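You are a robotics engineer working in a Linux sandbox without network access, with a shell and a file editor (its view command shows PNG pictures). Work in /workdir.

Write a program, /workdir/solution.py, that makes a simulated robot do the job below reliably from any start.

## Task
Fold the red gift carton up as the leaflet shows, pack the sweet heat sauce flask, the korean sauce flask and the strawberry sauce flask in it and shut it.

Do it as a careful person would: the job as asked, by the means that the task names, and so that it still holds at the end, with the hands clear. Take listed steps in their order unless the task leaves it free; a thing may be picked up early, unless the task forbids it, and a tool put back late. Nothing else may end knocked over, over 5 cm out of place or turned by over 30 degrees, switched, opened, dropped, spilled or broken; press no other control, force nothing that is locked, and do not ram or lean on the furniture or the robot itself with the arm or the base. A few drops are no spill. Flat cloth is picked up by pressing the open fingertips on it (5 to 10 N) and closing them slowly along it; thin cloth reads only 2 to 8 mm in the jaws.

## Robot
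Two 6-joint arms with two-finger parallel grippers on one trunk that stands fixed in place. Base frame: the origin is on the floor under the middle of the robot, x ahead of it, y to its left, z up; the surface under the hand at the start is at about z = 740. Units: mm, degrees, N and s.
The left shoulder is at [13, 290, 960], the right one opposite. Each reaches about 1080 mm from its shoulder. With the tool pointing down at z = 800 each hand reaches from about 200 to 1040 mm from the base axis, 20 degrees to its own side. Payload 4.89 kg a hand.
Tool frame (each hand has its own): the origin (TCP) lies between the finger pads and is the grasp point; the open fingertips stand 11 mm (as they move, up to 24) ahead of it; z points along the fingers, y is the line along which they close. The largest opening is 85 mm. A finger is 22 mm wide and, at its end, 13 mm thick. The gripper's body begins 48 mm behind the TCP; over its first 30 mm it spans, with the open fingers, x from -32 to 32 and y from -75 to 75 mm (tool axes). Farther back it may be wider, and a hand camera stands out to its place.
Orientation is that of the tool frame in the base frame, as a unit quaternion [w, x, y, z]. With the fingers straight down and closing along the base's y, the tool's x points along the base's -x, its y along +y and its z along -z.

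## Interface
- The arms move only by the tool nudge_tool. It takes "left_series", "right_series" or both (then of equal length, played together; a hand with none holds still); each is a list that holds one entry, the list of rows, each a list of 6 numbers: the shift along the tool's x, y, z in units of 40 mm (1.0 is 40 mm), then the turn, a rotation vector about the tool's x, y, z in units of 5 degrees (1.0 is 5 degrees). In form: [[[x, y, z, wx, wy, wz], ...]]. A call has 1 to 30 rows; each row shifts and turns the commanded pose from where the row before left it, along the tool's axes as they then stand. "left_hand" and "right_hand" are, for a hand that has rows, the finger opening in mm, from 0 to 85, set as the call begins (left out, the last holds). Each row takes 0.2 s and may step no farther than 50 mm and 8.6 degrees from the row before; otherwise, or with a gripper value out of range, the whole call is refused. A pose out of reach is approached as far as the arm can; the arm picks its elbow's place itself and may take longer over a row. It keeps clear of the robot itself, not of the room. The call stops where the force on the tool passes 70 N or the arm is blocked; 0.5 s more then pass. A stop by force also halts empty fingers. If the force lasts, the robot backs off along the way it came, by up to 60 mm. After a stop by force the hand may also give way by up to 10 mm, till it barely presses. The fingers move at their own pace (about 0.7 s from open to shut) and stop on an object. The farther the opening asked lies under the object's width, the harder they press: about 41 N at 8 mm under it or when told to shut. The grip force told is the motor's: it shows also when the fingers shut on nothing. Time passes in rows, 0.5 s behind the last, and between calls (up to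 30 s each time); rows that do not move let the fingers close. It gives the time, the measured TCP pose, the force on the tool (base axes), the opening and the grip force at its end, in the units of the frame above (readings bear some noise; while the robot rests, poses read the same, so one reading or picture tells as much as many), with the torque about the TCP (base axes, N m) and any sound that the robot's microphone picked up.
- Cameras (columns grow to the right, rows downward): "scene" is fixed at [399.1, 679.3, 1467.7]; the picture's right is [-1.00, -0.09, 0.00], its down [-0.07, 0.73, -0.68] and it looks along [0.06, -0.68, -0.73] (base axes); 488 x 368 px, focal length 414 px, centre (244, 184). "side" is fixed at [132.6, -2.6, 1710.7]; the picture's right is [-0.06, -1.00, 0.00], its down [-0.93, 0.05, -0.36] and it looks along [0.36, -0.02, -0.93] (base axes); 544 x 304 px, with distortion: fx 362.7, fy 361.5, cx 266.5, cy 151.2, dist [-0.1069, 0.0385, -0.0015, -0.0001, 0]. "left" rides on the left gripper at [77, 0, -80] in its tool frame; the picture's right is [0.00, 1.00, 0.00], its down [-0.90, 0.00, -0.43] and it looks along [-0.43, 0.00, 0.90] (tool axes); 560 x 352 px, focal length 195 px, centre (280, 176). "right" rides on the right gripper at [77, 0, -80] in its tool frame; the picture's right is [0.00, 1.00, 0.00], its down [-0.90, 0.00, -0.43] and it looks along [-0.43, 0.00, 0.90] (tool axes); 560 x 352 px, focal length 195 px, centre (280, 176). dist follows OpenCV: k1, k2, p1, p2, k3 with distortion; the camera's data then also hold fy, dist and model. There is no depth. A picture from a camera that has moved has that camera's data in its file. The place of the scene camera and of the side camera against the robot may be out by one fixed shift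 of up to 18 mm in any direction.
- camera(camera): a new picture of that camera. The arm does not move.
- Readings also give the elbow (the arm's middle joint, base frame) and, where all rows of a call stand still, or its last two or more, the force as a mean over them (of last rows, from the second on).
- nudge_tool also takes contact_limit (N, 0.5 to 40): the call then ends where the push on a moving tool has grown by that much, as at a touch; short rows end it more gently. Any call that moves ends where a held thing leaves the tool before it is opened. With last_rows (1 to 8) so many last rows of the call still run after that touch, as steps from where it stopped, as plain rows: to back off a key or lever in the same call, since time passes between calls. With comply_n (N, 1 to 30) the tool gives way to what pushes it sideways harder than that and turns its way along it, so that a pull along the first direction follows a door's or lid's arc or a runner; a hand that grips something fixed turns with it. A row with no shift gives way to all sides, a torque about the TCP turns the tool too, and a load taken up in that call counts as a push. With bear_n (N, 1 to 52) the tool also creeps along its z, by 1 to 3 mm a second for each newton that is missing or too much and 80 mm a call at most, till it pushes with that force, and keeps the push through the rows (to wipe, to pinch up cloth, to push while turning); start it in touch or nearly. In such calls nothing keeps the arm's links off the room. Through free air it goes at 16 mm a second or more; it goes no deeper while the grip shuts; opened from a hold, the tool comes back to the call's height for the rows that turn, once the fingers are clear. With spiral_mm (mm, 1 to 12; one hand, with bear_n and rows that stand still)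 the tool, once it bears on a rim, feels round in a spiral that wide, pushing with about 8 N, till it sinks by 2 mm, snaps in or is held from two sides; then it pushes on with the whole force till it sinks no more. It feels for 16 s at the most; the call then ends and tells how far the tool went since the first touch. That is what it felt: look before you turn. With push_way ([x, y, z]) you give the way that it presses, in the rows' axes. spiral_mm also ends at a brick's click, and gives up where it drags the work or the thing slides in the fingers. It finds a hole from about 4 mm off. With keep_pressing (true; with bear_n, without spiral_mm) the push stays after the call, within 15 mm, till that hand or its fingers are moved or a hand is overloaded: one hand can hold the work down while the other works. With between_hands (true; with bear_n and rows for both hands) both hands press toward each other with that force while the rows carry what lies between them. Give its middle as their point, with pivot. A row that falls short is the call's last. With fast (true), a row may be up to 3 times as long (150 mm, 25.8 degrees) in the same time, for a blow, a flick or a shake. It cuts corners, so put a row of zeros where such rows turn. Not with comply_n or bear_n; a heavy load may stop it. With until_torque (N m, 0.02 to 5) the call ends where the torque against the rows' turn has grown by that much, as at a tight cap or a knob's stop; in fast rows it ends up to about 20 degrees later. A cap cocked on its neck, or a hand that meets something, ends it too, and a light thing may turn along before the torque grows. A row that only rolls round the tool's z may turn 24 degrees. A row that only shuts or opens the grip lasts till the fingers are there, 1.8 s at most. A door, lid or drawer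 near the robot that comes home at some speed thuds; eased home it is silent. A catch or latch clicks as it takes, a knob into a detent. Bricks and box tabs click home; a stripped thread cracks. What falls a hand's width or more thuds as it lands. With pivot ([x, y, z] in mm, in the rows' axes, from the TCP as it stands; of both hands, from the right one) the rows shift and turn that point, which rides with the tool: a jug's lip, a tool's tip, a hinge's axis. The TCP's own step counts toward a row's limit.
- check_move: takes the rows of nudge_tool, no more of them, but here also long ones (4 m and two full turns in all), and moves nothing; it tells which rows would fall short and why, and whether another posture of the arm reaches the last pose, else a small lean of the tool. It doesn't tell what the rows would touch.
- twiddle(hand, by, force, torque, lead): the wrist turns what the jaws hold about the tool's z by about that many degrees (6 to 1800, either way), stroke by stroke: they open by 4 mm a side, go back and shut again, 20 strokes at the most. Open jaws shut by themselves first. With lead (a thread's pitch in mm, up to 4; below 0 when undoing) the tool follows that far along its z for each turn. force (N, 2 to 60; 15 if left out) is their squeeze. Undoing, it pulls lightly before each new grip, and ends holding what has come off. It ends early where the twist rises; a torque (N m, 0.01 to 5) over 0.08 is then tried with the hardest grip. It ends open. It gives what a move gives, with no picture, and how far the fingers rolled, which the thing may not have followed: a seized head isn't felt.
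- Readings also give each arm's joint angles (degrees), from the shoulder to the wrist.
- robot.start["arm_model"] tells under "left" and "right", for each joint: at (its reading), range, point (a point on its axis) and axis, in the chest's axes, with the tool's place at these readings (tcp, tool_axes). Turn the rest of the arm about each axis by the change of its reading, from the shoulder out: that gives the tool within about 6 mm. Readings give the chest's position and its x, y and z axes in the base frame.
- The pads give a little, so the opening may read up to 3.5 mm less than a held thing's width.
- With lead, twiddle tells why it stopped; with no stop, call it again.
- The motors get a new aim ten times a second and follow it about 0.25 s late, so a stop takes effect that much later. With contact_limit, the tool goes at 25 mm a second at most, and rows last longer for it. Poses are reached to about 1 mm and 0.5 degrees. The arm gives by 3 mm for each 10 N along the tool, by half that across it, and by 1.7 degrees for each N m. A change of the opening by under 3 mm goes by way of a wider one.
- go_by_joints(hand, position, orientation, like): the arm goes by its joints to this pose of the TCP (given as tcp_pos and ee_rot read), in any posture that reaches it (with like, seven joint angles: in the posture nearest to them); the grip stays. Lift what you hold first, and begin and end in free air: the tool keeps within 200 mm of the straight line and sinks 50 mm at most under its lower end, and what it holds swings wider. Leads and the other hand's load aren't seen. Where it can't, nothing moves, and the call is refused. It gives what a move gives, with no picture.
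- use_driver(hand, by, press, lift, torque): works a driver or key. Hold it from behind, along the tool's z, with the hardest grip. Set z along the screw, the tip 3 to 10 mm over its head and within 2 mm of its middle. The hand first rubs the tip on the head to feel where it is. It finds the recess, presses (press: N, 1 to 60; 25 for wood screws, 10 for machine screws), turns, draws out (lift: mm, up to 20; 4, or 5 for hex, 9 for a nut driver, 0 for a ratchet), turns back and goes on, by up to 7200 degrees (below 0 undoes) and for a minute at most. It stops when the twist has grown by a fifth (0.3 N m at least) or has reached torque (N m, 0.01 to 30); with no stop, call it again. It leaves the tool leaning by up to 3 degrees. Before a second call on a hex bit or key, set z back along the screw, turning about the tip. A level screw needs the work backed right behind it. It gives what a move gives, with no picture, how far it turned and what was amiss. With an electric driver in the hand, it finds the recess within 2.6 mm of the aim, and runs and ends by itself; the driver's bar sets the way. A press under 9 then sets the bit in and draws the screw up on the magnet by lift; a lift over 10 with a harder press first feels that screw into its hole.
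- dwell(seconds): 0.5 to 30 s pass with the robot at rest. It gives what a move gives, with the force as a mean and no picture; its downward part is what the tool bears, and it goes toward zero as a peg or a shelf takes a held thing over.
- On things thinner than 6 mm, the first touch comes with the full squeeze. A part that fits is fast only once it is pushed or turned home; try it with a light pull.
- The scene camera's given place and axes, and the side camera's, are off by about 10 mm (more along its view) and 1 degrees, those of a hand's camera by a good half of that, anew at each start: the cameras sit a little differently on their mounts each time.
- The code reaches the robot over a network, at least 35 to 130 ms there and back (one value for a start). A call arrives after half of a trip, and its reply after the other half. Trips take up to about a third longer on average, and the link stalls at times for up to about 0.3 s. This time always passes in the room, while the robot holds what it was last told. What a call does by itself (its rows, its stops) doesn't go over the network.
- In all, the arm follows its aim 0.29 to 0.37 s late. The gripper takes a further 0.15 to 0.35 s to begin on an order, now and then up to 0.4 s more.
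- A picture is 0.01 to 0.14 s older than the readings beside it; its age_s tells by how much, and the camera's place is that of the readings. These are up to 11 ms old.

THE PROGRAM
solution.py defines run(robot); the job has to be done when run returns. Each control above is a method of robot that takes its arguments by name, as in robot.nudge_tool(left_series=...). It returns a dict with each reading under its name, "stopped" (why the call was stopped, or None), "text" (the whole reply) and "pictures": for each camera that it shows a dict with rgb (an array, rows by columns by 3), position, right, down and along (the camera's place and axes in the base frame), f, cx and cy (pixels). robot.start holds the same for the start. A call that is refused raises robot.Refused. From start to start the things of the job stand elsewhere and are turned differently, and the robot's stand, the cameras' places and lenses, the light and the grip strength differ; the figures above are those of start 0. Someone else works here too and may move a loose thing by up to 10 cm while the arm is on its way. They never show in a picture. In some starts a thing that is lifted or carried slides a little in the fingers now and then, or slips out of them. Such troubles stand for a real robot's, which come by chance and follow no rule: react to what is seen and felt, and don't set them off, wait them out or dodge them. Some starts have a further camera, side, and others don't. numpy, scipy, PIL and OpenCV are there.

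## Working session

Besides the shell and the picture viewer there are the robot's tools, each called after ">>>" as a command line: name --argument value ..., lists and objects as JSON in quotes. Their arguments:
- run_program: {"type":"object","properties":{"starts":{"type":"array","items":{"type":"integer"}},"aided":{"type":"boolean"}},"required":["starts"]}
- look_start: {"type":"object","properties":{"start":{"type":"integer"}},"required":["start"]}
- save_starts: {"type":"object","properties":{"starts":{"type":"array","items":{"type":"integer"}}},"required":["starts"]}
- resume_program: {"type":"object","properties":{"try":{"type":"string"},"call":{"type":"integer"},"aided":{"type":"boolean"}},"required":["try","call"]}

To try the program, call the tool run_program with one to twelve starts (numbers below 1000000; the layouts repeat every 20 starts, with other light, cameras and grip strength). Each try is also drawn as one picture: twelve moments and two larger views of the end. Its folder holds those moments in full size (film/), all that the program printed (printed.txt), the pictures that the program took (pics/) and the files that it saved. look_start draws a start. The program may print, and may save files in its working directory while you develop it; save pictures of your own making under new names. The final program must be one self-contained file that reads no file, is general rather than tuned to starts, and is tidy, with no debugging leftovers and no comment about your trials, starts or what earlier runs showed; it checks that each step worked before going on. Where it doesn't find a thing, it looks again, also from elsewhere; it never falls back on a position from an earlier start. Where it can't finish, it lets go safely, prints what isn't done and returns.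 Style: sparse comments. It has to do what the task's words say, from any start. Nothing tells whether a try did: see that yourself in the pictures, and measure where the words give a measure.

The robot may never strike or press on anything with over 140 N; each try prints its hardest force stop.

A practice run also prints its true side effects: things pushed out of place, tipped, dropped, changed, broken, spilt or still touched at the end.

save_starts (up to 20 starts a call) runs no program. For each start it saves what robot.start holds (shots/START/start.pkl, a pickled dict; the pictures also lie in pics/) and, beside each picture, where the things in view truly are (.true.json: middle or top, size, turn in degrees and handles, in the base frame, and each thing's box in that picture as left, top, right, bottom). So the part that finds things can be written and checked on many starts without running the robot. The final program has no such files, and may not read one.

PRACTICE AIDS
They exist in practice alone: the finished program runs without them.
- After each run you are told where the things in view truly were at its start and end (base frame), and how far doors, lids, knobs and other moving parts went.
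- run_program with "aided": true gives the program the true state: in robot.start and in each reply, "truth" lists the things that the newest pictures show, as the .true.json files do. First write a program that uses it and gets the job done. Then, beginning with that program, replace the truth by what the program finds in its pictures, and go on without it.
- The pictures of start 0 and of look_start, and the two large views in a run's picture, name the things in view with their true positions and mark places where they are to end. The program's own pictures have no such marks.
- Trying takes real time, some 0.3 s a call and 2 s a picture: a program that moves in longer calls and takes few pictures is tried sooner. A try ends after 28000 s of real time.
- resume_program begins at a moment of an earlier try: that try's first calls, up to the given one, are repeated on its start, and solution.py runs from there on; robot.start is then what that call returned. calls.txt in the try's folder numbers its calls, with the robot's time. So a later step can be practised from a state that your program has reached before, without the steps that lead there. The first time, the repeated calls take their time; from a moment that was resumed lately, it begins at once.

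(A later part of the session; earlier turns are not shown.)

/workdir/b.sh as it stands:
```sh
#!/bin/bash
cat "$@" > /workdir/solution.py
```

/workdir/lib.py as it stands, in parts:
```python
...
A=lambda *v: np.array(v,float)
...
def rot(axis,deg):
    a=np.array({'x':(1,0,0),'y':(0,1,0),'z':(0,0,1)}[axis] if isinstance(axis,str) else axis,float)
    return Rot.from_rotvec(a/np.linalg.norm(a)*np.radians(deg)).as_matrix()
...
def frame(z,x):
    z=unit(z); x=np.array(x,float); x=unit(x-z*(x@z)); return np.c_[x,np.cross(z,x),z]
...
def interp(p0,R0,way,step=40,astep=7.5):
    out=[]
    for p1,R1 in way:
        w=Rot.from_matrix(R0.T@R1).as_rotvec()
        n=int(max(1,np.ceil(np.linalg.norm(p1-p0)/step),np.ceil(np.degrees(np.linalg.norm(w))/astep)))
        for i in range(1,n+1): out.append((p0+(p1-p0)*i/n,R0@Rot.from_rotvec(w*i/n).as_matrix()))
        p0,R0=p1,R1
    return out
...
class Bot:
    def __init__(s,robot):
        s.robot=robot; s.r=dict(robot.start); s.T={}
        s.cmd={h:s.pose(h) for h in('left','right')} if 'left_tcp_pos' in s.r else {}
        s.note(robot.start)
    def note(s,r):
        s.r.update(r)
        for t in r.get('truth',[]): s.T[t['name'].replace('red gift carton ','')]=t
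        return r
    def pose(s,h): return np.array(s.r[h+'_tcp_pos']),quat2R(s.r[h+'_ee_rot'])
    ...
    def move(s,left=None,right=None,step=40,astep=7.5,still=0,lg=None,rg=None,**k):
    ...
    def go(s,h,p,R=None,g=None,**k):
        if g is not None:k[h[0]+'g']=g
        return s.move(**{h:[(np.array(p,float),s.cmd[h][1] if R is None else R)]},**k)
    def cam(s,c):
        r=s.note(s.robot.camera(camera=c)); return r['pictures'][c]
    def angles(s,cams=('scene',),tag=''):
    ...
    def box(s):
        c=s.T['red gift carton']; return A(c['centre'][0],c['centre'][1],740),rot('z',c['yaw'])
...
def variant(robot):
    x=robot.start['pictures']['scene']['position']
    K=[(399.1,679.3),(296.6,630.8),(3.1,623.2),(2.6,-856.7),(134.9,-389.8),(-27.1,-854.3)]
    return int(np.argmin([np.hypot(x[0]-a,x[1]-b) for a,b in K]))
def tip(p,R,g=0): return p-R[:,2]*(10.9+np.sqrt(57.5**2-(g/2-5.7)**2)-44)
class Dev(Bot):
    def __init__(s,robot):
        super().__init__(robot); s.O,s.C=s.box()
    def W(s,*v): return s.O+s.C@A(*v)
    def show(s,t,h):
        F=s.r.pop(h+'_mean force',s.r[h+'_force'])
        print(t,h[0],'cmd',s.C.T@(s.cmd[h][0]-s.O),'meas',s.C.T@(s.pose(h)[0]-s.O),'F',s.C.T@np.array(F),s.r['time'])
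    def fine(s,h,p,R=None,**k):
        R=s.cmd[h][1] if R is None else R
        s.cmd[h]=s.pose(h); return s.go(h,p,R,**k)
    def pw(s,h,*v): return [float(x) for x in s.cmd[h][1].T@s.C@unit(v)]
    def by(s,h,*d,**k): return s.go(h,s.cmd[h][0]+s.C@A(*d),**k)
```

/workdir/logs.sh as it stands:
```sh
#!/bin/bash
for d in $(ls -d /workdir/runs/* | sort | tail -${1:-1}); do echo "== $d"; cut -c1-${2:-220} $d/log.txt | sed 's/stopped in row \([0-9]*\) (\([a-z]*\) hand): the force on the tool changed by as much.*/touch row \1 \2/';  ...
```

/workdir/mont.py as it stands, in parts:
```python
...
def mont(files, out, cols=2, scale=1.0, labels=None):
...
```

View /workdir/v/a.png

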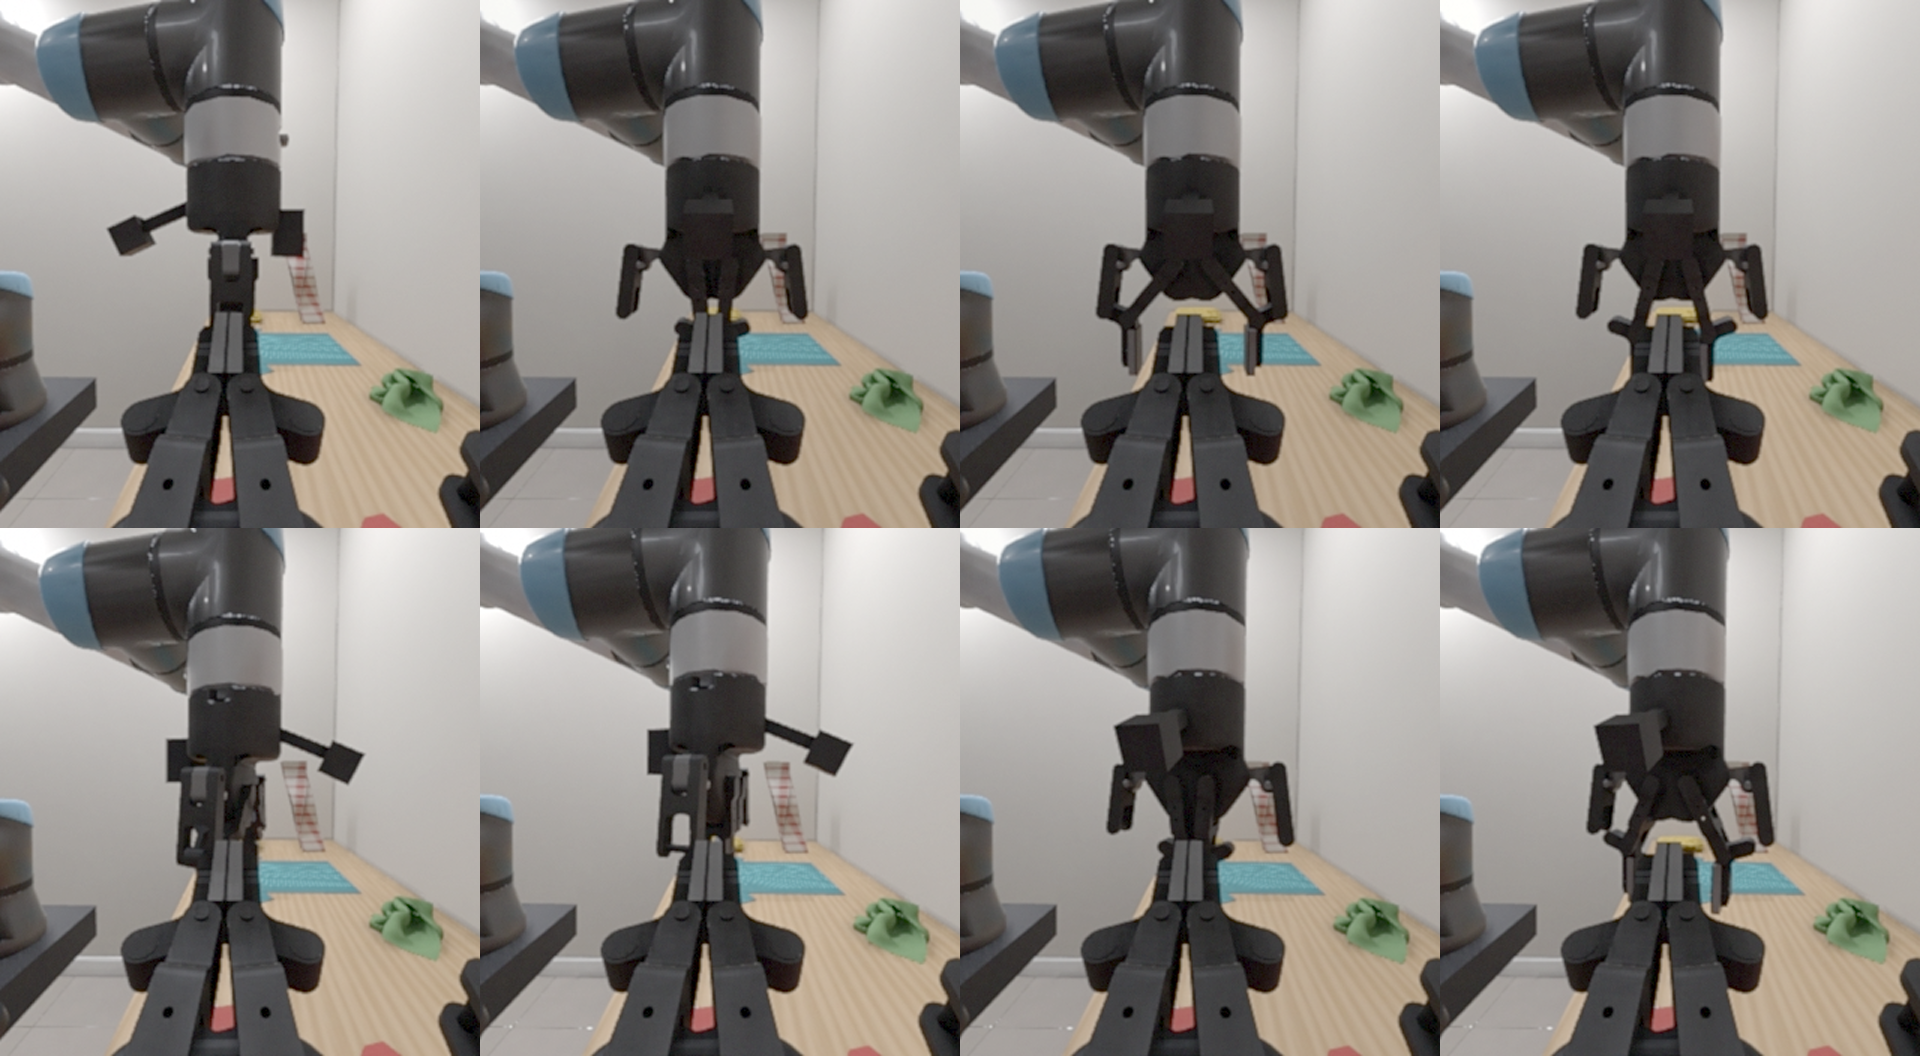

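```bash
cd /workdir
cat > e4.py <<'E'
def run(robot):
    v=variant(robot); b=Dev(robot); W=b.W; C=b.C; show=b.show
    RL=C@rot('x',-50)@rot('y',-15)@frame((0,0,-1),(0,1,0))
    RR=C@frame((0,0,-1),(0,-1,0)); off=RR@A(-11,0,0)
    T=lambda *p:tip(W(*p),RR)-off
    X=25
    b.move(left=[(tip(W(X,40,80),RL),RL),(tip(W(X,40,20),RL),RL)],right=[(T(X,-130,120),RR),(T(X,-130,20),RR)],lg=0,rg=0)
    show('at','left');show('at','right')
    r=b.go('left',b.cmd['left'][0],still=8,bear_n=25,keep_pressing=True,push_way=b.pw('left',0,0,-1)); show('bear','left')
    b.fine('right',T(X,-126,4)); show('fine','right')
    r=b.go('right',T(X,-126,-5),contact_limit=3,step=1.5); show('touch','right')
    b.by('right',0,0,0,still=6,bear_n=7,push_way=b.pw('right',0,1,0)); show('bear','right')
    def E(t,r):
        t=np.radians(t); return -51.5-r*np.cos(t)-1.5*np.sin(t),1.5+r*np.sin(t)-1.5*np.cos(t)
    p0=b.cmd['right'][0]
    way=[(p0+C@A(0,E(t,71)[0]+122.5,E(t,71)[1]),RR) for t in (1,2,3,4.5,6,8,10,13,16,20,24,28,32,36,40)]
    b.move(right=way,bear_n=7,push_way=b.pw('right',0,1,0),still=2); show('lift','right')
    b.angles(('right',),'lifted')
    def P(t):
        if t<90:
            y,z=E(t,71); return T(X,y,z-np.interp(t,(40,60,90),(4,10,13)))
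        return T(X,*E(t,58))
    last=40
    for t in (60,90,115,140,165):
        b.move(right=[(P(a),RR) for a in np.linspace(last,t,2+int((t-last)/8))[1:]],still=6); show('at %d'%t,'right')
        b.angles(('right',),'held')
        last=max(t-70,15)
        b.move(right=[(P(a),RR) for a in np.linspace(t,last,8)[1:]]); 
        b.angles(('right',),'free')
        if t in(90,140):
            b.note(robot.dwell(seconds=8)); b.angles(('right',),'later')
E
./b.sh lib.py e4.py
```

```text
(no output)
```

>>> run_program --starts '[0]' --aided true

```text
start 0: the program ran to its end; ended at 67 s after 31 calls; force stops 0; side effects: gift box is still touched; gift box front is still touched; picture: runs/007_start0/film.png
truly, at the start (base frame, mm): red gift carton middle [472.0, 132.0, 741.0], turned -77.0 degrees; sweet heat sauce flask middle [569.0, -274.0, 752.0], turned 79.0 degrees; red gift carton inside top [476.0, 133.0, 743.0], turned -77.0 degrees; korean sauce flask middle [490.0, -254.0, 752.0], turned 72.0 degrees; strawberry sauce flask middle [410.0, -234.0, 752.0], turned 78.0 degrees; gift carton leaflet middle [803.0, -158.0, 873.0], turned -85.0 degrees; red gift carton right back ear middle [578.0, 52.0, 741.0], turned to 0.0 degrees (shut 90.0, open 0.0); red gift carton back wall middle [557.0, 152.0, 741.0], turned to -0.0 degrees (shut 90.0, open 0.0); red gift carton right outer wall middle [499.0, 16.0, 741.0], turned to 0.0 degrees (shut 90.0, open 0.0); red gift carton right lid wing middle [661.0, 76.0, 741.0], turned to 0.0 degrees (shut 90.0, open 0.0); red gift carton lid middle [640.0, 171.0, 741.0], turned to -0.0 degrees (shut 90.0, open 0.0); cream flask tray middle [489.0, -257.0, 747.0], turned 76.0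 degrees; red gift carton right wall top middle [507.0, -21.0, 741.0], turned to -0.0 degrees (shut 90.0, open 0.0); red gift carton left back ear middle [532.0, 252.0, 741.0], turned to 0.0 degrees (shut 90.0, open 0.0); red gift carton right inner wall middle [516.0, -58.0, 741.0], turned to -0.0 degrees (shut 90.0, open 0.0); red gift carton right front ear middle [412.0, 13.0, 741.0], turned to -0.0 degrees (shut 90.0, open 0.0)
truly, at the end (base frame, mm): red gift carton middle [474.0, 133.0, 741.0], turned -77.0 degrees; sweet heat sauce flask middle [569.0, -274.0, 752.0], turned 79.0 degrees; red gift carton inside top [478.0, 133.0, 743.0], turned -77.0 degrees; korean sauce flask middle [490.0, -254.0, 752.0], turned 72.0 degrees; strawberry sauce flask middle [410.0, -234.0, 752.0], turned 78.0 degrees; red gift carton back wall middle [559.0, 153.0, 742.0], turned to 0.2 degrees (shut 90.0, open 0.0); red gift carton front wall middle [427.0, 121.0, 777.0], turned to 94.7 degrees (shut 90.0, open 0.0); red gift carton right front ear middle [437.0, 22.0, 777.0], turned to -34.9 degrees (shut 90.0, open 0.0); red gift carton right back ear middle [581.0, 52.0, 742.0], turned to 0.1 degrees (shut 90.0, open 0.0); red gift carton lid middle [642.0, 172.0, 742.0], turned to -0.1 degrees (shut 90.0, open 0.0); red gift carton right outer wall middle [501.0, 17.0, 742.0], turned to 0.1 degrees (shut 90.0, open 0.0); red gift carton left back ear middle [533.0, 252.0, 742.0], turned to 0.1 degrees (shut 90.0, open 0.0); red gift carton left front ear middle [391.0, 214.0, 777.0], turned to -34.9 degrees (shut 90.0, open 0.0); red gift carton right lid wing middle [663.0, 77.0, 742.0], turned to 0.0 degrees (shut 90.0, open 0.0); red gift carton left outer wall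 middle [446.0, 248.0, 742.0], turned to 0.1 degrees (shut 90.0, open 0.0); red gift carton right wall top middle [510.0, -21.0, 742.0], turned to -0.0 degrees (shut 90.0, open 0.0)
truly, parts that move: red gift carton right back ear turns from 90 (shut) to 0 (open) degrees: 0 at the start, 0 to 0.1 on the way, 0.1 at the end; red gift carton back wall turns from 90 (shut) to 0 (open) degrees: -0 at the start, -0 to 10.9 on the way, 0.2 at the end; red gift carton right outer wall turns from 90 (shut) to 0 (open) degrees: 0 at the start, 0 to 1.8 on the way, 0.1 at the end; red gift carton right lid wing turns from 90 (shut) to 0 (open) degrees: 0 at the start, 0 to 0 on the way, 0 at the end; red gift carton lid turns from 90 (shut) to 0 (open) degrees: -0 at the start, -0.1 to -0 on the way, -0.1 at the end; red gift carton right wall top turns from 90 (shut) to 0 (open) degrees: -0 at the start, -0 to -0 on the way, -0 at the end; red gift carton left back ear turns from 90 (shut) to 0 (open) degrees: 0 at the start, 0 to 0.1 on the way, 0.1 at the end; red gift carton right inner wall turns from 90 (shut) to 0 (open) degrees: -0 at the start, -0 to -0 on the way, -0 at the end
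```

```bash
cd /workdir; ./logs.sh 1
```

```text
== /workdir/runs/007_start0
at l cmd [18.8 57.8 35. ] meas [17.7 58.6 34.9] F [ 0.3  0.5 -0.3] 5.6
at r cmd [  25.  -141.    44.1] meas [  27.4 -141.8   42.9] F [ 0.  -0.4 -0.2] 5.6
bear l cmd [17.5 58.9 25.8] meas [17.5 58.9 25.8] F [-0.6 -2.7 20. ] 8.2
fine r cmd [  25.  -137.    28.1] meas [  23.7 -138.7   28.3] F [ 0.1  0.1 -0.1] 9.2
  STOP touch row 6 right
touch r cmd [  22.8 -136.6   23.9] meas [  22.8 -136.6   23.9] F [-0.8  0.4 -0.2] 11.0
bear r cmd [  23.4 -133.1   24. ] meas [  23.4 -133.1   24. ] F [ 0.8 -5.5  1.3] 13.2
lift r cmd [  23.4 -126.1   69.3] meas [  23.4 -126.1   69.3] F [-1.2 -6.2 -0.1] 17.5
ANG lifted 17.5 [474.0, 133.0, 751.0] -77.0 11 {'bw': 10.9, 'fw': 10.5, 'row': 1.8, 'low': 1.7}
at 60 r cmd [ 25.  -99.3  76.4] meas [  24.2 -100.8   83. ] F [  0.8 -14.3  15.9] 20.1
ANG held 20.1 [474.0, 133.0, 741.0] -77.0 0 {'fw': 56.0, 'row': 0.6, 'low': 0.6}
ANG free 22.4 [474.0, 133.0, 741.0] -77.0 0 {'fw': 11.7, 'row': 0.6, 'low': 0.6}
at 90 r cmd [ 25.  -64.   83.6] meas [ 23.3 -62.6  83.9] F [-0.1 -2.1  0.3] 26.6
ANG held 26.6 [474.0, 133.0, 742.0] -77.0 0 {'fw': 89.6, 'row': 0.6, 'low': 0.6}
ANG free 28.8 [474.0, 133.0, 741.0] -77.0 0 {'fw': 46.0, 'row': 0.6}
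ANG later 37.6 [474.0, 133.0, 741.0] -77.0 0 {'fw': 46.0, 'row': 0.6}
at 115 r cmd [ 25.  -39.3  78.8] meas [ 25.5 -37.   80.3] F [-0.5 -2.3  0.5] 42.1
ANG held 42.1 [474.0, 133.0, 742.0] -77.0 0 {'fw': 114.9, 'row': 0.6}
ANG free 44.4 [474.0, 133.0, 741.0] -77.0 0 {'fw': 60.4, 'row': 0.6}
at 140 r cmd [ 25. -19.  64.] meas [ 24.3 -17.3  65.7] F [ 1.4 -3.3  4.8] 48.9
ANG held 48.9 [474.0, 133.0, 741.0] -77.0 0 {'fw': 138.4, 'rfe': -6.9, 'lfe': -6.9}
ANG free 51.2 [474.0, 133.0, 741.0] -77.0 0 {'fw': 74.0, 'rfe': -0.9, 'lfe': -0.9}
ANG later 60.0 [474.0, 133.0, 741.0] -77.0 0 {'fw': 74.0, 'rfe': -0.9, 'lfe': -0.9}
at 165 r cmd [25.  -6.9 42.1] meas [24.1 -6.4 46.6] F [ -2.  -10.1  15.2] 64.5
ANG held 64.5 [474.0, 133.0, 741.0] -77.0 0 {'fw': 159.5, 'rfe': -71.7, 'lfe': -71.7}
ANG free 66.8 [474.0, 133.0, 741.0] -77.0 0 {'fw': 94.7, 'rfe': -34.9, 'lfe': -34.9}
```

```bash
cd /workdir; cat runs/007_start0/calls.txt | head -18 | tr '\n' ';'; python3 - <<'E'
import re
s=open('lib.py').read()
s=s.replace("""        super().__init__(robot); s.O,s.C=s.box()""","""        super().__init__(robot)
        if s.r.get('time',1)>0:
            s.note(robot.dwell(seconds=0.5)); s.cmd={h:s.pose(h) for h in('left','right')}
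            if 'red gift carton' not in s.T: s.cam('scene')
        s.O,s.C=s.box()""")
open('lib.py','w').write(s)
E
cat > e5.py <<'E'
def run(robot):
    b=Dev(robot); W=b.W; C=b.C; show=b.show
    RR=C@frame((0,0,-1),(0,-1,0)); off=RR@A(-11,0,0)
    T=lambda *p:tip(W(*p),RR)-off
    X=25
    def E(t,r):
        t=np.radians(t); return -51.5-r*np.cos(t)-1.5*np.sin(t),1.5+r*np.sin(t)-1.5*np.cos(t)
    def P(t):
        if t<90:
            y,z=E(t,71); return T(X,y,z-np.interp(t,(40,60,90),(10,12,13)))
        return T(X,*E(t,58))
    def arc(a,c,**k): b.move(right=[(P(t),RR) for t in np.linspace(a,c,2+int(abs(a-c)/10))[1:]],**k)
    def free(tag):
        b.go('right',T(X,-135,55)); b.angles(('right',),'free '+tag)
    b.go('right',T(X,-135,55))
    b.go('right',P(70)); arc(70,90,still=4); b.show('90','right'); b.angles(('right',),'held')
    b.note(robot.dwell(seconds=20)); b.show('90 later','right'); free('long hold')
    b.go('right',P(70)); arc(70,125,still=4); b.show('125','right'); b.angles(('right',),'held'); arc(125,80); free('125')
    b.go('right',P(80)); arc(80,125); arc(125,80); arc(80,125);b.angles(('right',),'held'); arc(125,80); free('125 x3')
    b.move(right=[(T(X,-135,90),RR),(T(X,-35,90),RR),(T(X,-35,50),RR)])
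    def Q(t):
        t=np.radians(t); return T(X,-51.5-55*np.cos(t)+1.5*np.sin(t)+22,1.5+55*np.sin(t)+1.5*np.cos(t))
    last=70
    for t in (45,25,3):
        b.move(right=[(Q(a),RR) for a in np.linspace(last,t,6)],still=4); b.show('back %d'%t,'right'); b.angles(('right',),'held')
        b.move(right=[(Q(a),RR) for a in np.linspace(t,80,7)]); b.angles(('right',),'free'); last=80
E
./b.sh lib.py e5.py
```

```text
1 5.6 s nudge_tool;2 8.2 s nudge_tool;3 9.2 s nudge_tool;4 11.0 s nudge_tool;5 13.2 s nudge_tool;6 17.5 s nudge_tool;7 17.6 s camera;8 20.1 s nudge_tool;9 20.3 s camera;10 22.4 s nudge_tool;11 22.6 s camera;12 26.6 s nudge_tool;13 26.6 s camera;14 28.8 s nudge_tool;15 28.9 s camera;16 37.6 s dwell;17 37.7 s camera;18 42.1 s nudge_tool;
```

>>> resume_program --try "007_start0" --call 15 --aided true

```text
start 0: the program ran to its end; ended at 91 s after 35 calls; force stops 0; side effects: gift box is still touched; picture: runs/008_start0/film.png
truly, at the start (base frame, mm): red gift carton middle [472.0, 132.0, 741.0], turned -77.0 degrees; sweet heat sauce flask middle [569.0, -274.0, 752.0], turned 79.0 degrees; red gift carton inside top [476.0, 133.0, 743.0], turned -77.0 degrees; korean sauce flask middle [490.0, -254.0, 752.0], turned 72.0 degrees; strawberry sauce flask middle [410.0, -234.0, 752.0], turned 78.0 degrees; gift carton leaflet middle [803.0, -158.0, 873.0], turned -85.0 degrees; red gift carton right back ear middle [578.0, 52.0, 741.0], turned to 0.0 degrees (shut 90.0, open 0.0); red gift carton back wall middle [557.0, 152.0, 741.0], turned to -0.0 degrees (shut 90.0, open 0.0); red gift carton right outer wall middle [499.0, 16.0, 741.0], turned to 0.0 degrees (shut 90.0, open 0.0); red gift carton right lid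 wing middle [661.0, 76.0, 741.0], turned to 0.0 degrees (shut 90.0, open 0.0); red gift carton lid middle [640.0, 171.0, 741.0], turned to -0.0 degrees (shut 90.0, open 0.0); cream flask tray middle [489.0, -257.0, 747.0], turned 76.0 degrees; red gift carton right wall top middle [507.0, -21.0, 741.0], turned to -0.0 degrees (shut 90.0, open 0.0); red gift carton left back ear middle [532.0, 252.0, 741.0], turned to 0.0 degrees (shut 90.0, open 0.0); red gift carton right inner wall middle [516.0, -58.0, 741.0], turned to -0.0 degrees (shut 90.0, open 0.0); red gift carton right front ear middle [412.0, 13.0, 741.0], turned to -0.0 degrees (shut 90.0, open 0.0)
truly, at the end (base frame, mm): red gift carton middle [473.0, 133.0, 741.0], turned -77.0 degrees; sweet heat sauce flask middle [569.0, -274.0, 752.0], turned 79.0 degrees; red gift carton inside top [477.0, 134.0, 743.0], turned -77.0 degrees; korean sauce flask middle [490.0, -254.0, 752.0], turned 72.0 degrees; strawberry sauce flask middle [410.0, -234.0, 752.0], turned 78.0 degrees; red gift carton back wall middle [558.0, 152.0, 742.0], turned to 0.1 degrees (shut 90.0, open 0.0); red gift carton front wall middle [391.0, 113.0, 753.0], turned to 19.1 degrees (shut 90.0, open 0.0); red gift carton right back ear middle [580.0, 52.0, 742.0], turned to 0.1 degrees (shut 90.0, open 0.0); red gift carton right front ear middle [415.0, 14.0, 753.0], turned to -0.0 degrees (shut 90.0, open 0.0); red gift carton lid middle [641.0, 172.0, 742.0], turned to -0.1 degrees (shut 90.0, open 0.0); red gift carton right outer wall middle [501.0, 17.0, 742.0], turned to 0.6 degrees (shut 90.0, open 0.0); red gift carton left back ear middle [533.0, 252.0, 742.0], turned to 0.1 degrees (shut 90.0, open 0.0); red gift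 carton right lid wing middle [663.0, 76.0, 742.0], turned to 0.0 degrees (shut 90.0, open 0.0); red gift carton left front ear middle [369.0, 214.0, 753.0], turned to -0.0 degrees (shut 90.0, open 0.0); red gift carton left outer wall middle [446.0, 249.0, 742.0], turned to 0.5 degrees (shut 90.0, open 0.0); red gift carton right wall top middle [509.0, -21.0, 742.0], turned to -0.0 degrees (shut 90.0, open 0.0)
truly, parts that move: red gift carton right back ear turns from 90 (shut) to 0 (open) degrees: 0 at the start, 0 to 0.1 on the way, 0.1 at the end; red gift carton back wall turns from 90 (shut) to 0 (open) degrees: -0 at the start, -0 to 10.9 on the way, 0.1 at the end; red gift carton right outer wall turns from 90 (shut) to 0 (open) degrees: 0 at the start, 0 to 1.8 on the way, 0.6 at the end; red gift carton right lid wing turns from 90 (shut) to 0 (open) degrees: 0 at the start, 0 to 0 on the way, 0 at the end; red gift carton lid turns from 90 (shut) to 0 (open) degrees: -0 at the start, -0.1 to -0 on the way, -0.1 at the end; red gift carton right wall top turns from 90 (shut) to 0 (open) degrees: -0 at the start, -0 to -0 on the way, -0 at the end; red gift carton left back ear turns from 90 (shut) to 0 (open) degrees: 0 at the start, 0 to 0.1 on the way, 0.1 at the end; red gift carton right inner wall turns from 90 (shut) to 0 (open) degrees: -0 at the start, -0 to -0 on the way, -0 at the end
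```

```bash
cd /workdir; ./logs.sh 1
```

```text
== /workdir/runs/008_start0
90 r cmd [ 25.  -64.   83.6] meas [ 26.5 -63.6  82.9] F [-0.   0.1  0.2] 34.2
ANG held 34.2 [474.0, 133.0, 741.0] -77.0 0 {'fw': 33.2, 'row': 0.7, 'low': 0.6}
90 later r cmd [ 25.  -64.   83.6] meas [ 26.5 -63.6  82.9] F [-0. -0. -0.] 55.0
ANG free long hold 56.5 [474.0, 133.0, 741.0] -77.0 0 {'fw': 33.3, 'row': 0.6}
125 r cmd [ 25.  -30.5  74. ] meas [ 25.2 -29.4  74.8] F [-0.1  0.2 -0.1] 60.5
ANG held 60.5 [474.0, 133.0, 741.0] -77.0 0 {'fw': 33.3, 'row': 0.6}
ANG free 125 63.8 [474.0, 133.0, 741.0] -77.0 0 {'fw': 33.3, 'row': 0.6}
ANG held 70.4 [474.0, 133.0, 741.0] -77.0 0 {'fw': 33.3, 'row': 0.6}
ANG free 125 x3 73.5 [474.0, 133.0, 741.0] -77.0 0 {'fw': 33.3, 'row': 0.6}
back 45 r cmd [ 25.  -78.3  65.6] meas [ 24.5 -76.8  65.9] F [-0.1 -0.  -0. ] 78.2
ANG held 78.2 [473.0, 133.0, 741.0] -77.0 0 {'fw': 33.3, 'row': 0.6}
ANG free 80.5 [473.0, 133.0, 741.0] -77.0 0 {'fw': 33.3, 'row': 0.6}
back 25 r cmd [ 25.  -89.7  50.2] meas [ 24.4 -88.6  50.9] F [0.1 0.7 0.5] 83.4
ANG held 83.4 [473.0, 133.0, 741.0] -77.0 0 {'fw': 26.7, 'row': 0.6}
ANG free 85.7 [473.0, 133.0, 741.0] -77.0 0 {'fw': 33.2, 'row': 0.6}
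back 3 r cmd [ 25.  -95.3  30. ] meas [ 25.  -94.6  29.6] F [-0.3  0.1  1. ] 88.6
ANG held 88.6 [473.0, 133.0, 741.0] -77.0 0 {'fw': 3.0, 'row': 0.6}
ANG free 90.9 [473.0, 133.0, 741.0] -77.0 0 {'fw': 19.1, 'row': 0.6}
```

```bash
cd /workdir; python3 - <<'E'
s=open('e5.py').read()
s=s.replace("""        b.go('right',T(X,-135,55)); b.angles(('right',),'free '+tag)
    b.go('right',T(X,-135,55))
    b.go('right',P(70)); arc(70,90,still=4)""","""        b.go('right',T(X,-125,38)); b.angles(('right',),'free '+tag)
    b.go('right',T(X,-125,38))
    b.go('right',P(50)); arc(50,90,still=4)""")
s=s.replace("b.go('right',P(70)); arc(70,125,still=4)","b.go('right',P(50)); arc(50,125,still=4)").replace("b.go('right',P(80)); arc(80,125);","b.go('right',P(60)); arc(60,125);")
s=s.replace("(45,25,3)","(50,35,20,3)")
s+="""    b.move(right=[(T(X,-35,90),RR),(T(X,-135,90),RR),(T(X,-135,12),RR),(P(40),RR)]); arc(40,90); b.angles(('right',),'held'); free('again 90')
"""
open('e5.py','w').write(s)
E
./b.sh lib.py e5.py
```

```text
(no output)
```

>>> resume_program --try "007_start0" --call 15 --aided true

```text
start 0: the program ran to its end; ended at 102 s after 44 calls; force stops 0; side effects: gift box is still touched; picture: runs/009_start0/film.png
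truly, at the start (base frame, mm): red gift carton middle [472.0, 132.0, 741.0], turned -77.0 degrees; sweet heat sauce flask middle [569.0, -274.0, 752.0], turned 79.0 degrees; red gift carton inside top [476.0, 133.0, 743.0], turned -77.0 degrees; korean sauce flask middle [490.0, -254.0, 752.0], turned 72.0 degrees; strawberry sauce flask middle [410.0, -234.0, 752.0], turned 78.0 degrees; gift carton leaflet middle [803.0, -158.0, 873.0], turned -85.0 degrees; red gift carton right back ear middle [578.0, 52.0, 741.0], turned to 0.0 degrees (shut 90.0, open 0.0); red gift carton back wall middle [557.0, 152.0, 741.0], turned to -0.0 degrees (shut 90.0, open 0.0); red gift carton right outer wall middle [499.0, 16.0, 741.0], turned to 0.0 degrees (shut 90.0, open 0.0); red gift carton right lid wing middle [661.0, 76.0, 741.0], turned to 0.0 degrees (shut 90.0, open 0.0); red gift carton lid middle [640.0, 171.0, 741.0], turned to -0.0 degrees (shut 90.0, open 0.0); cream flask tray middle [489.0, -257.0, 747.0], turned 76.0 degrees; red gift carton right wall top middle [507.0, -21.0, 741.0], turned to -0.0 degrees (shut 90.0, open 0.0); red gift carton left back ear middle [532.0, 252.0, 741.0], turned to 0.0 degrees (shut 90.0, open 0.0); red gift carton right inner wall middle [516.0, -58.0, 741.0], turned to -0.0 degrees (shut 90.0, open 0.0); red gift carton right front ear middle [412.0, 13.0, 741.0], turned to -0.0 degrees (shut 90.0, open 0.0)
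truly, at the end (base frame, mm): red gift carton middle [474.0, 133.0, 741.0], turned -77.0 degrees; sweet heat sauce flask middle [569.0, -274.0, 752.0], turned 79.0 degrees; red gift carton inside top [478.0, 134.0, 743.0], turned -77.0 degrees; korean sauce flask middle [490.0, -254.0, 752.0], turned 72.0 degrees; strawberry sauce flask middle [410.0, -234.0, 752.0], turned 78.0 degrees; red gift carton back wall middle [559.0, 153.0, 742.0], turned to 0.2 degrees (shut 90.0, open 0.0); red gift carton front wall middle [397.0, 115.0, 764.0], turned to 39.4 degrees (shut 90.0, open 0.0); red gift carton right back ear middle [580.0, 52.0, 742.0], turned to 0.1 degrees (shut 90.0, open 0.0); red gift carton right front ear middle [421.0, 15.0, 763.0], turned to -0.0 degrees (shut 90.0, open 0.0); red gift carton lid middle [642.0, 172.0, 742.0], turned to -0.1 degrees (shut 90.0, open 0.0); red gift carton right outer wall middle [501.0, 17.0, 742.0], turned to 0.6 degrees (shut 90.0, open 0.0); red gift carton left back ear middle [534.0, 252.0, 742.0], turned to 0.1 degrees (shut 90.0, open 0.0); red gift carton right lid wing middle [663.0, 76.0, 742.0], turned to 0.0 degrees (shut 90.0, open 0.0); red gift carton left front ear middle [375.0, 216.0, 763.0], turned to -0.0 degrees (shut 90.0, open 0.0); red gift carton left outer wall middle [447.0, 249.0, 742.0], turned to 0.3 degrees (shut 90.0, open 0.0); red gift carton right wall top middle [509.0, -21.0, 742.0], turned to -0.0 degrees (shut 90.0, open 0.0)
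truly, parts that move: red gift carton right back ear turns from 90 (shut) to 0 (open) degrees: 0 at the start, 0 to 0.1 on the way, 0.1 at the end; red gift carton back wall turns from 90 (shut) to 0 (open) degrees: -0 at the start, -0 to 0.3 on the way, 0.2 at the end; red gift carton right outer wall turns from 90 (shut) to 0 (open) degrees: 0 at the start, 0 to 0.8 on the way, 0.6 at the end; red gift carton right lid wing turns from 90 (shut) to 0 (open) degrees: 0 at the start, 0 to 0 on the way, 0 at the end; red gift carton lid turns from 90 (shut) to 0 (open) degrees: -0 at the start, -0.1 to -0 on the way, -0.1 at the end; red gift carton right wall top turns from 90 (shut) to 0 (open) degrees: -0 at the start, -0 to -0 on the way, -0 at the end; red gift carton left back ear turns from 90 (shut) to 0 (open) degrees: 0 at the start, 0 to 0.1 on the way, 0.1 at the end; red gift carton right inner wall turns from 90 (shut) to 0 (open) degrees: -0 at the start, -0 to -0 on the way, -0 at the end
```

```bash
cd /workdir; ./logs.sh 1
```

```text
== /workdir/runs/009_start0
90 r cmd [ 25.  -64.   83.6] meas [ 25.2 -60.7  95.4] F [ 2.3 -2.1 27.5] 34.4
ANG held 34.4 [474.0, 133.0, 741.0] -77.0 0 {'fw': 91.2, 'row': 0.8}
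90 later r cmd [ 25.  -64.   83.6] meas [ 25.1 -60.6  95.4] F [ 1.7 -1.5 27.2] 55.2
ANG free long hold 56.3 [474.0, 133.0, 741.0] -77.0 0 {'fw': 41.7, 'row': 0.8}
125 r cmd [ 25.  -30.5  74. ] meas [ 25.1 -30.9  74.1] F [ 1.  -2.4  0.9] 60.6
ANG held 60.6 [474.0, 133.0, 742.0] -77.0 0 {'fw': 124.3, 'row': 0.7}
ANG free 125 63.7 [474.0, 133.0, 741.0] -77.0 0 {'fw': 64.8, 'row': 0.7}
ANG held 70.5 [474.0, 133.0, 742.0] -77.0 0 {'fw': 125.2, 'row': 0.7}
ANG free 125 x3 73.6 [474.0, 133.0, 741.0] -77.0 0 {'fw': 69.0, 'row': 0.7}
back 50 r cmd [ 25.  -74.7  68.7] meas [ 24.6 -74.2  68.7] F [-0.   0.2  0.1] 78.5
ANG held 78.5 [474.0, 133.0, 741.0] -77.0 0 {'fw': 50.6, 'row': 0.7}
ANG free 80.9 [474.0, 133.0, 741.0] -77.0 0 {'fw': 54.2, 'row': 0.7}
back 35 r cmd [ 25.  -84.7  58.4] meas [ 24.6 -84.5  58.7] F [-0.4  0.7  0.7] 83.7
ANG held 83.7 [474.0, 133.0, 741.0] -77.0 0 {'fw': 35.7, 'row': 0.7}
ANG free 86.1 [474.0, 133.0, 741.0] -77.0 0 {'fw': 54.0, 'row': 0.7}
back 20 r cmd [ 25.  -91.7  45.8] meas [ 24.7 -91.5  45.3] F [0.  0.5 0.9] 89.0
ANG held 89.0 [474.0, 133.0, 741.0] -77.0 0 {'fw': 19.6, 'row': 0.7}
ANG free 91.3 [474.0, 133.0, 741.0] -77.0 0 {'fw': 41.2, 'row': 0.7}
back 3 r cmd [ 25.  -95.3  30. ] meas [ 24.4 -95.4  30. ] F [0.  0.7 0.9] 94.2
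ANG held 94.2 [474.0, 133.0, 741.0] -77.0 0 {'fw': 3.3, 'row': 0.7}
ANG free 96.5 [474.0, 133.0, 741.0] -77.0 0 {'fw': 24.6, 'row': 0.7}
ANG held 100.8 [474.0, 133.0, 742.0] -77.0 0 {'fw': 89.4, 'row': 0.6}
ANG free again 90 102.1 [474.0, 133.0, 741.0] -77.0 0 {'fw': 39.4, 'row': 0.6}
```

```bash
cd /workdir
cat > ortho.py <<'E'
import json,cv2,numpy as np,glob,sys
from scipy.optimize import least_squares
def load(f):
    c=json.load(open(f.replace('.png','.json'))); c={k:np.array(v) if isinstance(v,list) else v for k,v in c.items()}
    c['rgb']=cv2.imread(f)[:,:,::-1].copy(); return c
def proj(c,P):
    d=P-c['position']; z=d@c['along']
    x=d@c['right']/z; y=d@c['down']/z
    if 'dist' in c:
        k1,k2,p1,p2,k3=c['dist']; r=x*x+y*y; s=1+k1*r+k2*r*r+k3*r**3
        x,y=x*s+2*p1*x*y+p2*(r+2*x*x),y*s+p1*(r+2*y*y)+2*p2*x*y
    return np.stack([c['cx']+c['f']*x,c['cy']+c.get('fy',c['f'])*y],-1)
def ortho(c,O,yaw,x0,x1,y0,y1,s=4,z=743):
    X,Y=np.meshgrid(np.arange(x0,x1,1/s),np.arange(y1,y0,-1/s)); a=np.radians(yaw)
    P=np.stack([O[0]+X*np.cos(a)-Y*np.sin(a),O[1]+X*np.sin(a)+Y*np.cos(a),X*0+z],-1)
    uv=(proj(c,P)-0.5).astype(np.float32)
    im=cv2.remap(c['rgb'][:,:,::-1],uv[...,0],uv[...,1],cv2.INTER_CUBIC)
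    return np.clip(im*1.5,0,255).astype(np.uint8)
def grid(im,x0,x1,y0,y1,s):
    for x in range(int(np.ceil(x0/10))*10,x1,10):
        for y in range(int(np.ceil(y0/10))*10,y1,10):
            cv2.circle(im,(int((x-x0)*s),int((y1-y)*s)),2 if x%50==0 and y%50==0 else 1,(255,255,0),-1)
        if x%20==0: cv2.putText(im,str(x),(int((x-x0)*s)-10,12),0,.4,(255,255,255))
    for y in range(int(np.ceil(y0/20))*20,y1,20): cv2.putText(im,str(y),(0,int((y1-y)*s)+4),0,.4,(255,255,255))
    return im
if __name__=='__main__':
    from mont import mont
    R='runs/002_start0/pics/'
    o=[]
    for f,box in(('035',(-245,-55,-130,70)),('033',(55,245,-100,100)),('040',(-140,50,-20,180)),('042',(-145,45,100,300))):
        o.append(grid(ortho(load(R+f+'_left.png'),(472.2,132.4),-77,*box,s=4.8),*box,4.8))
    mont(o,'v/a.png',2,1)
E
python3 ortho.py
```

```text
(no output)
```

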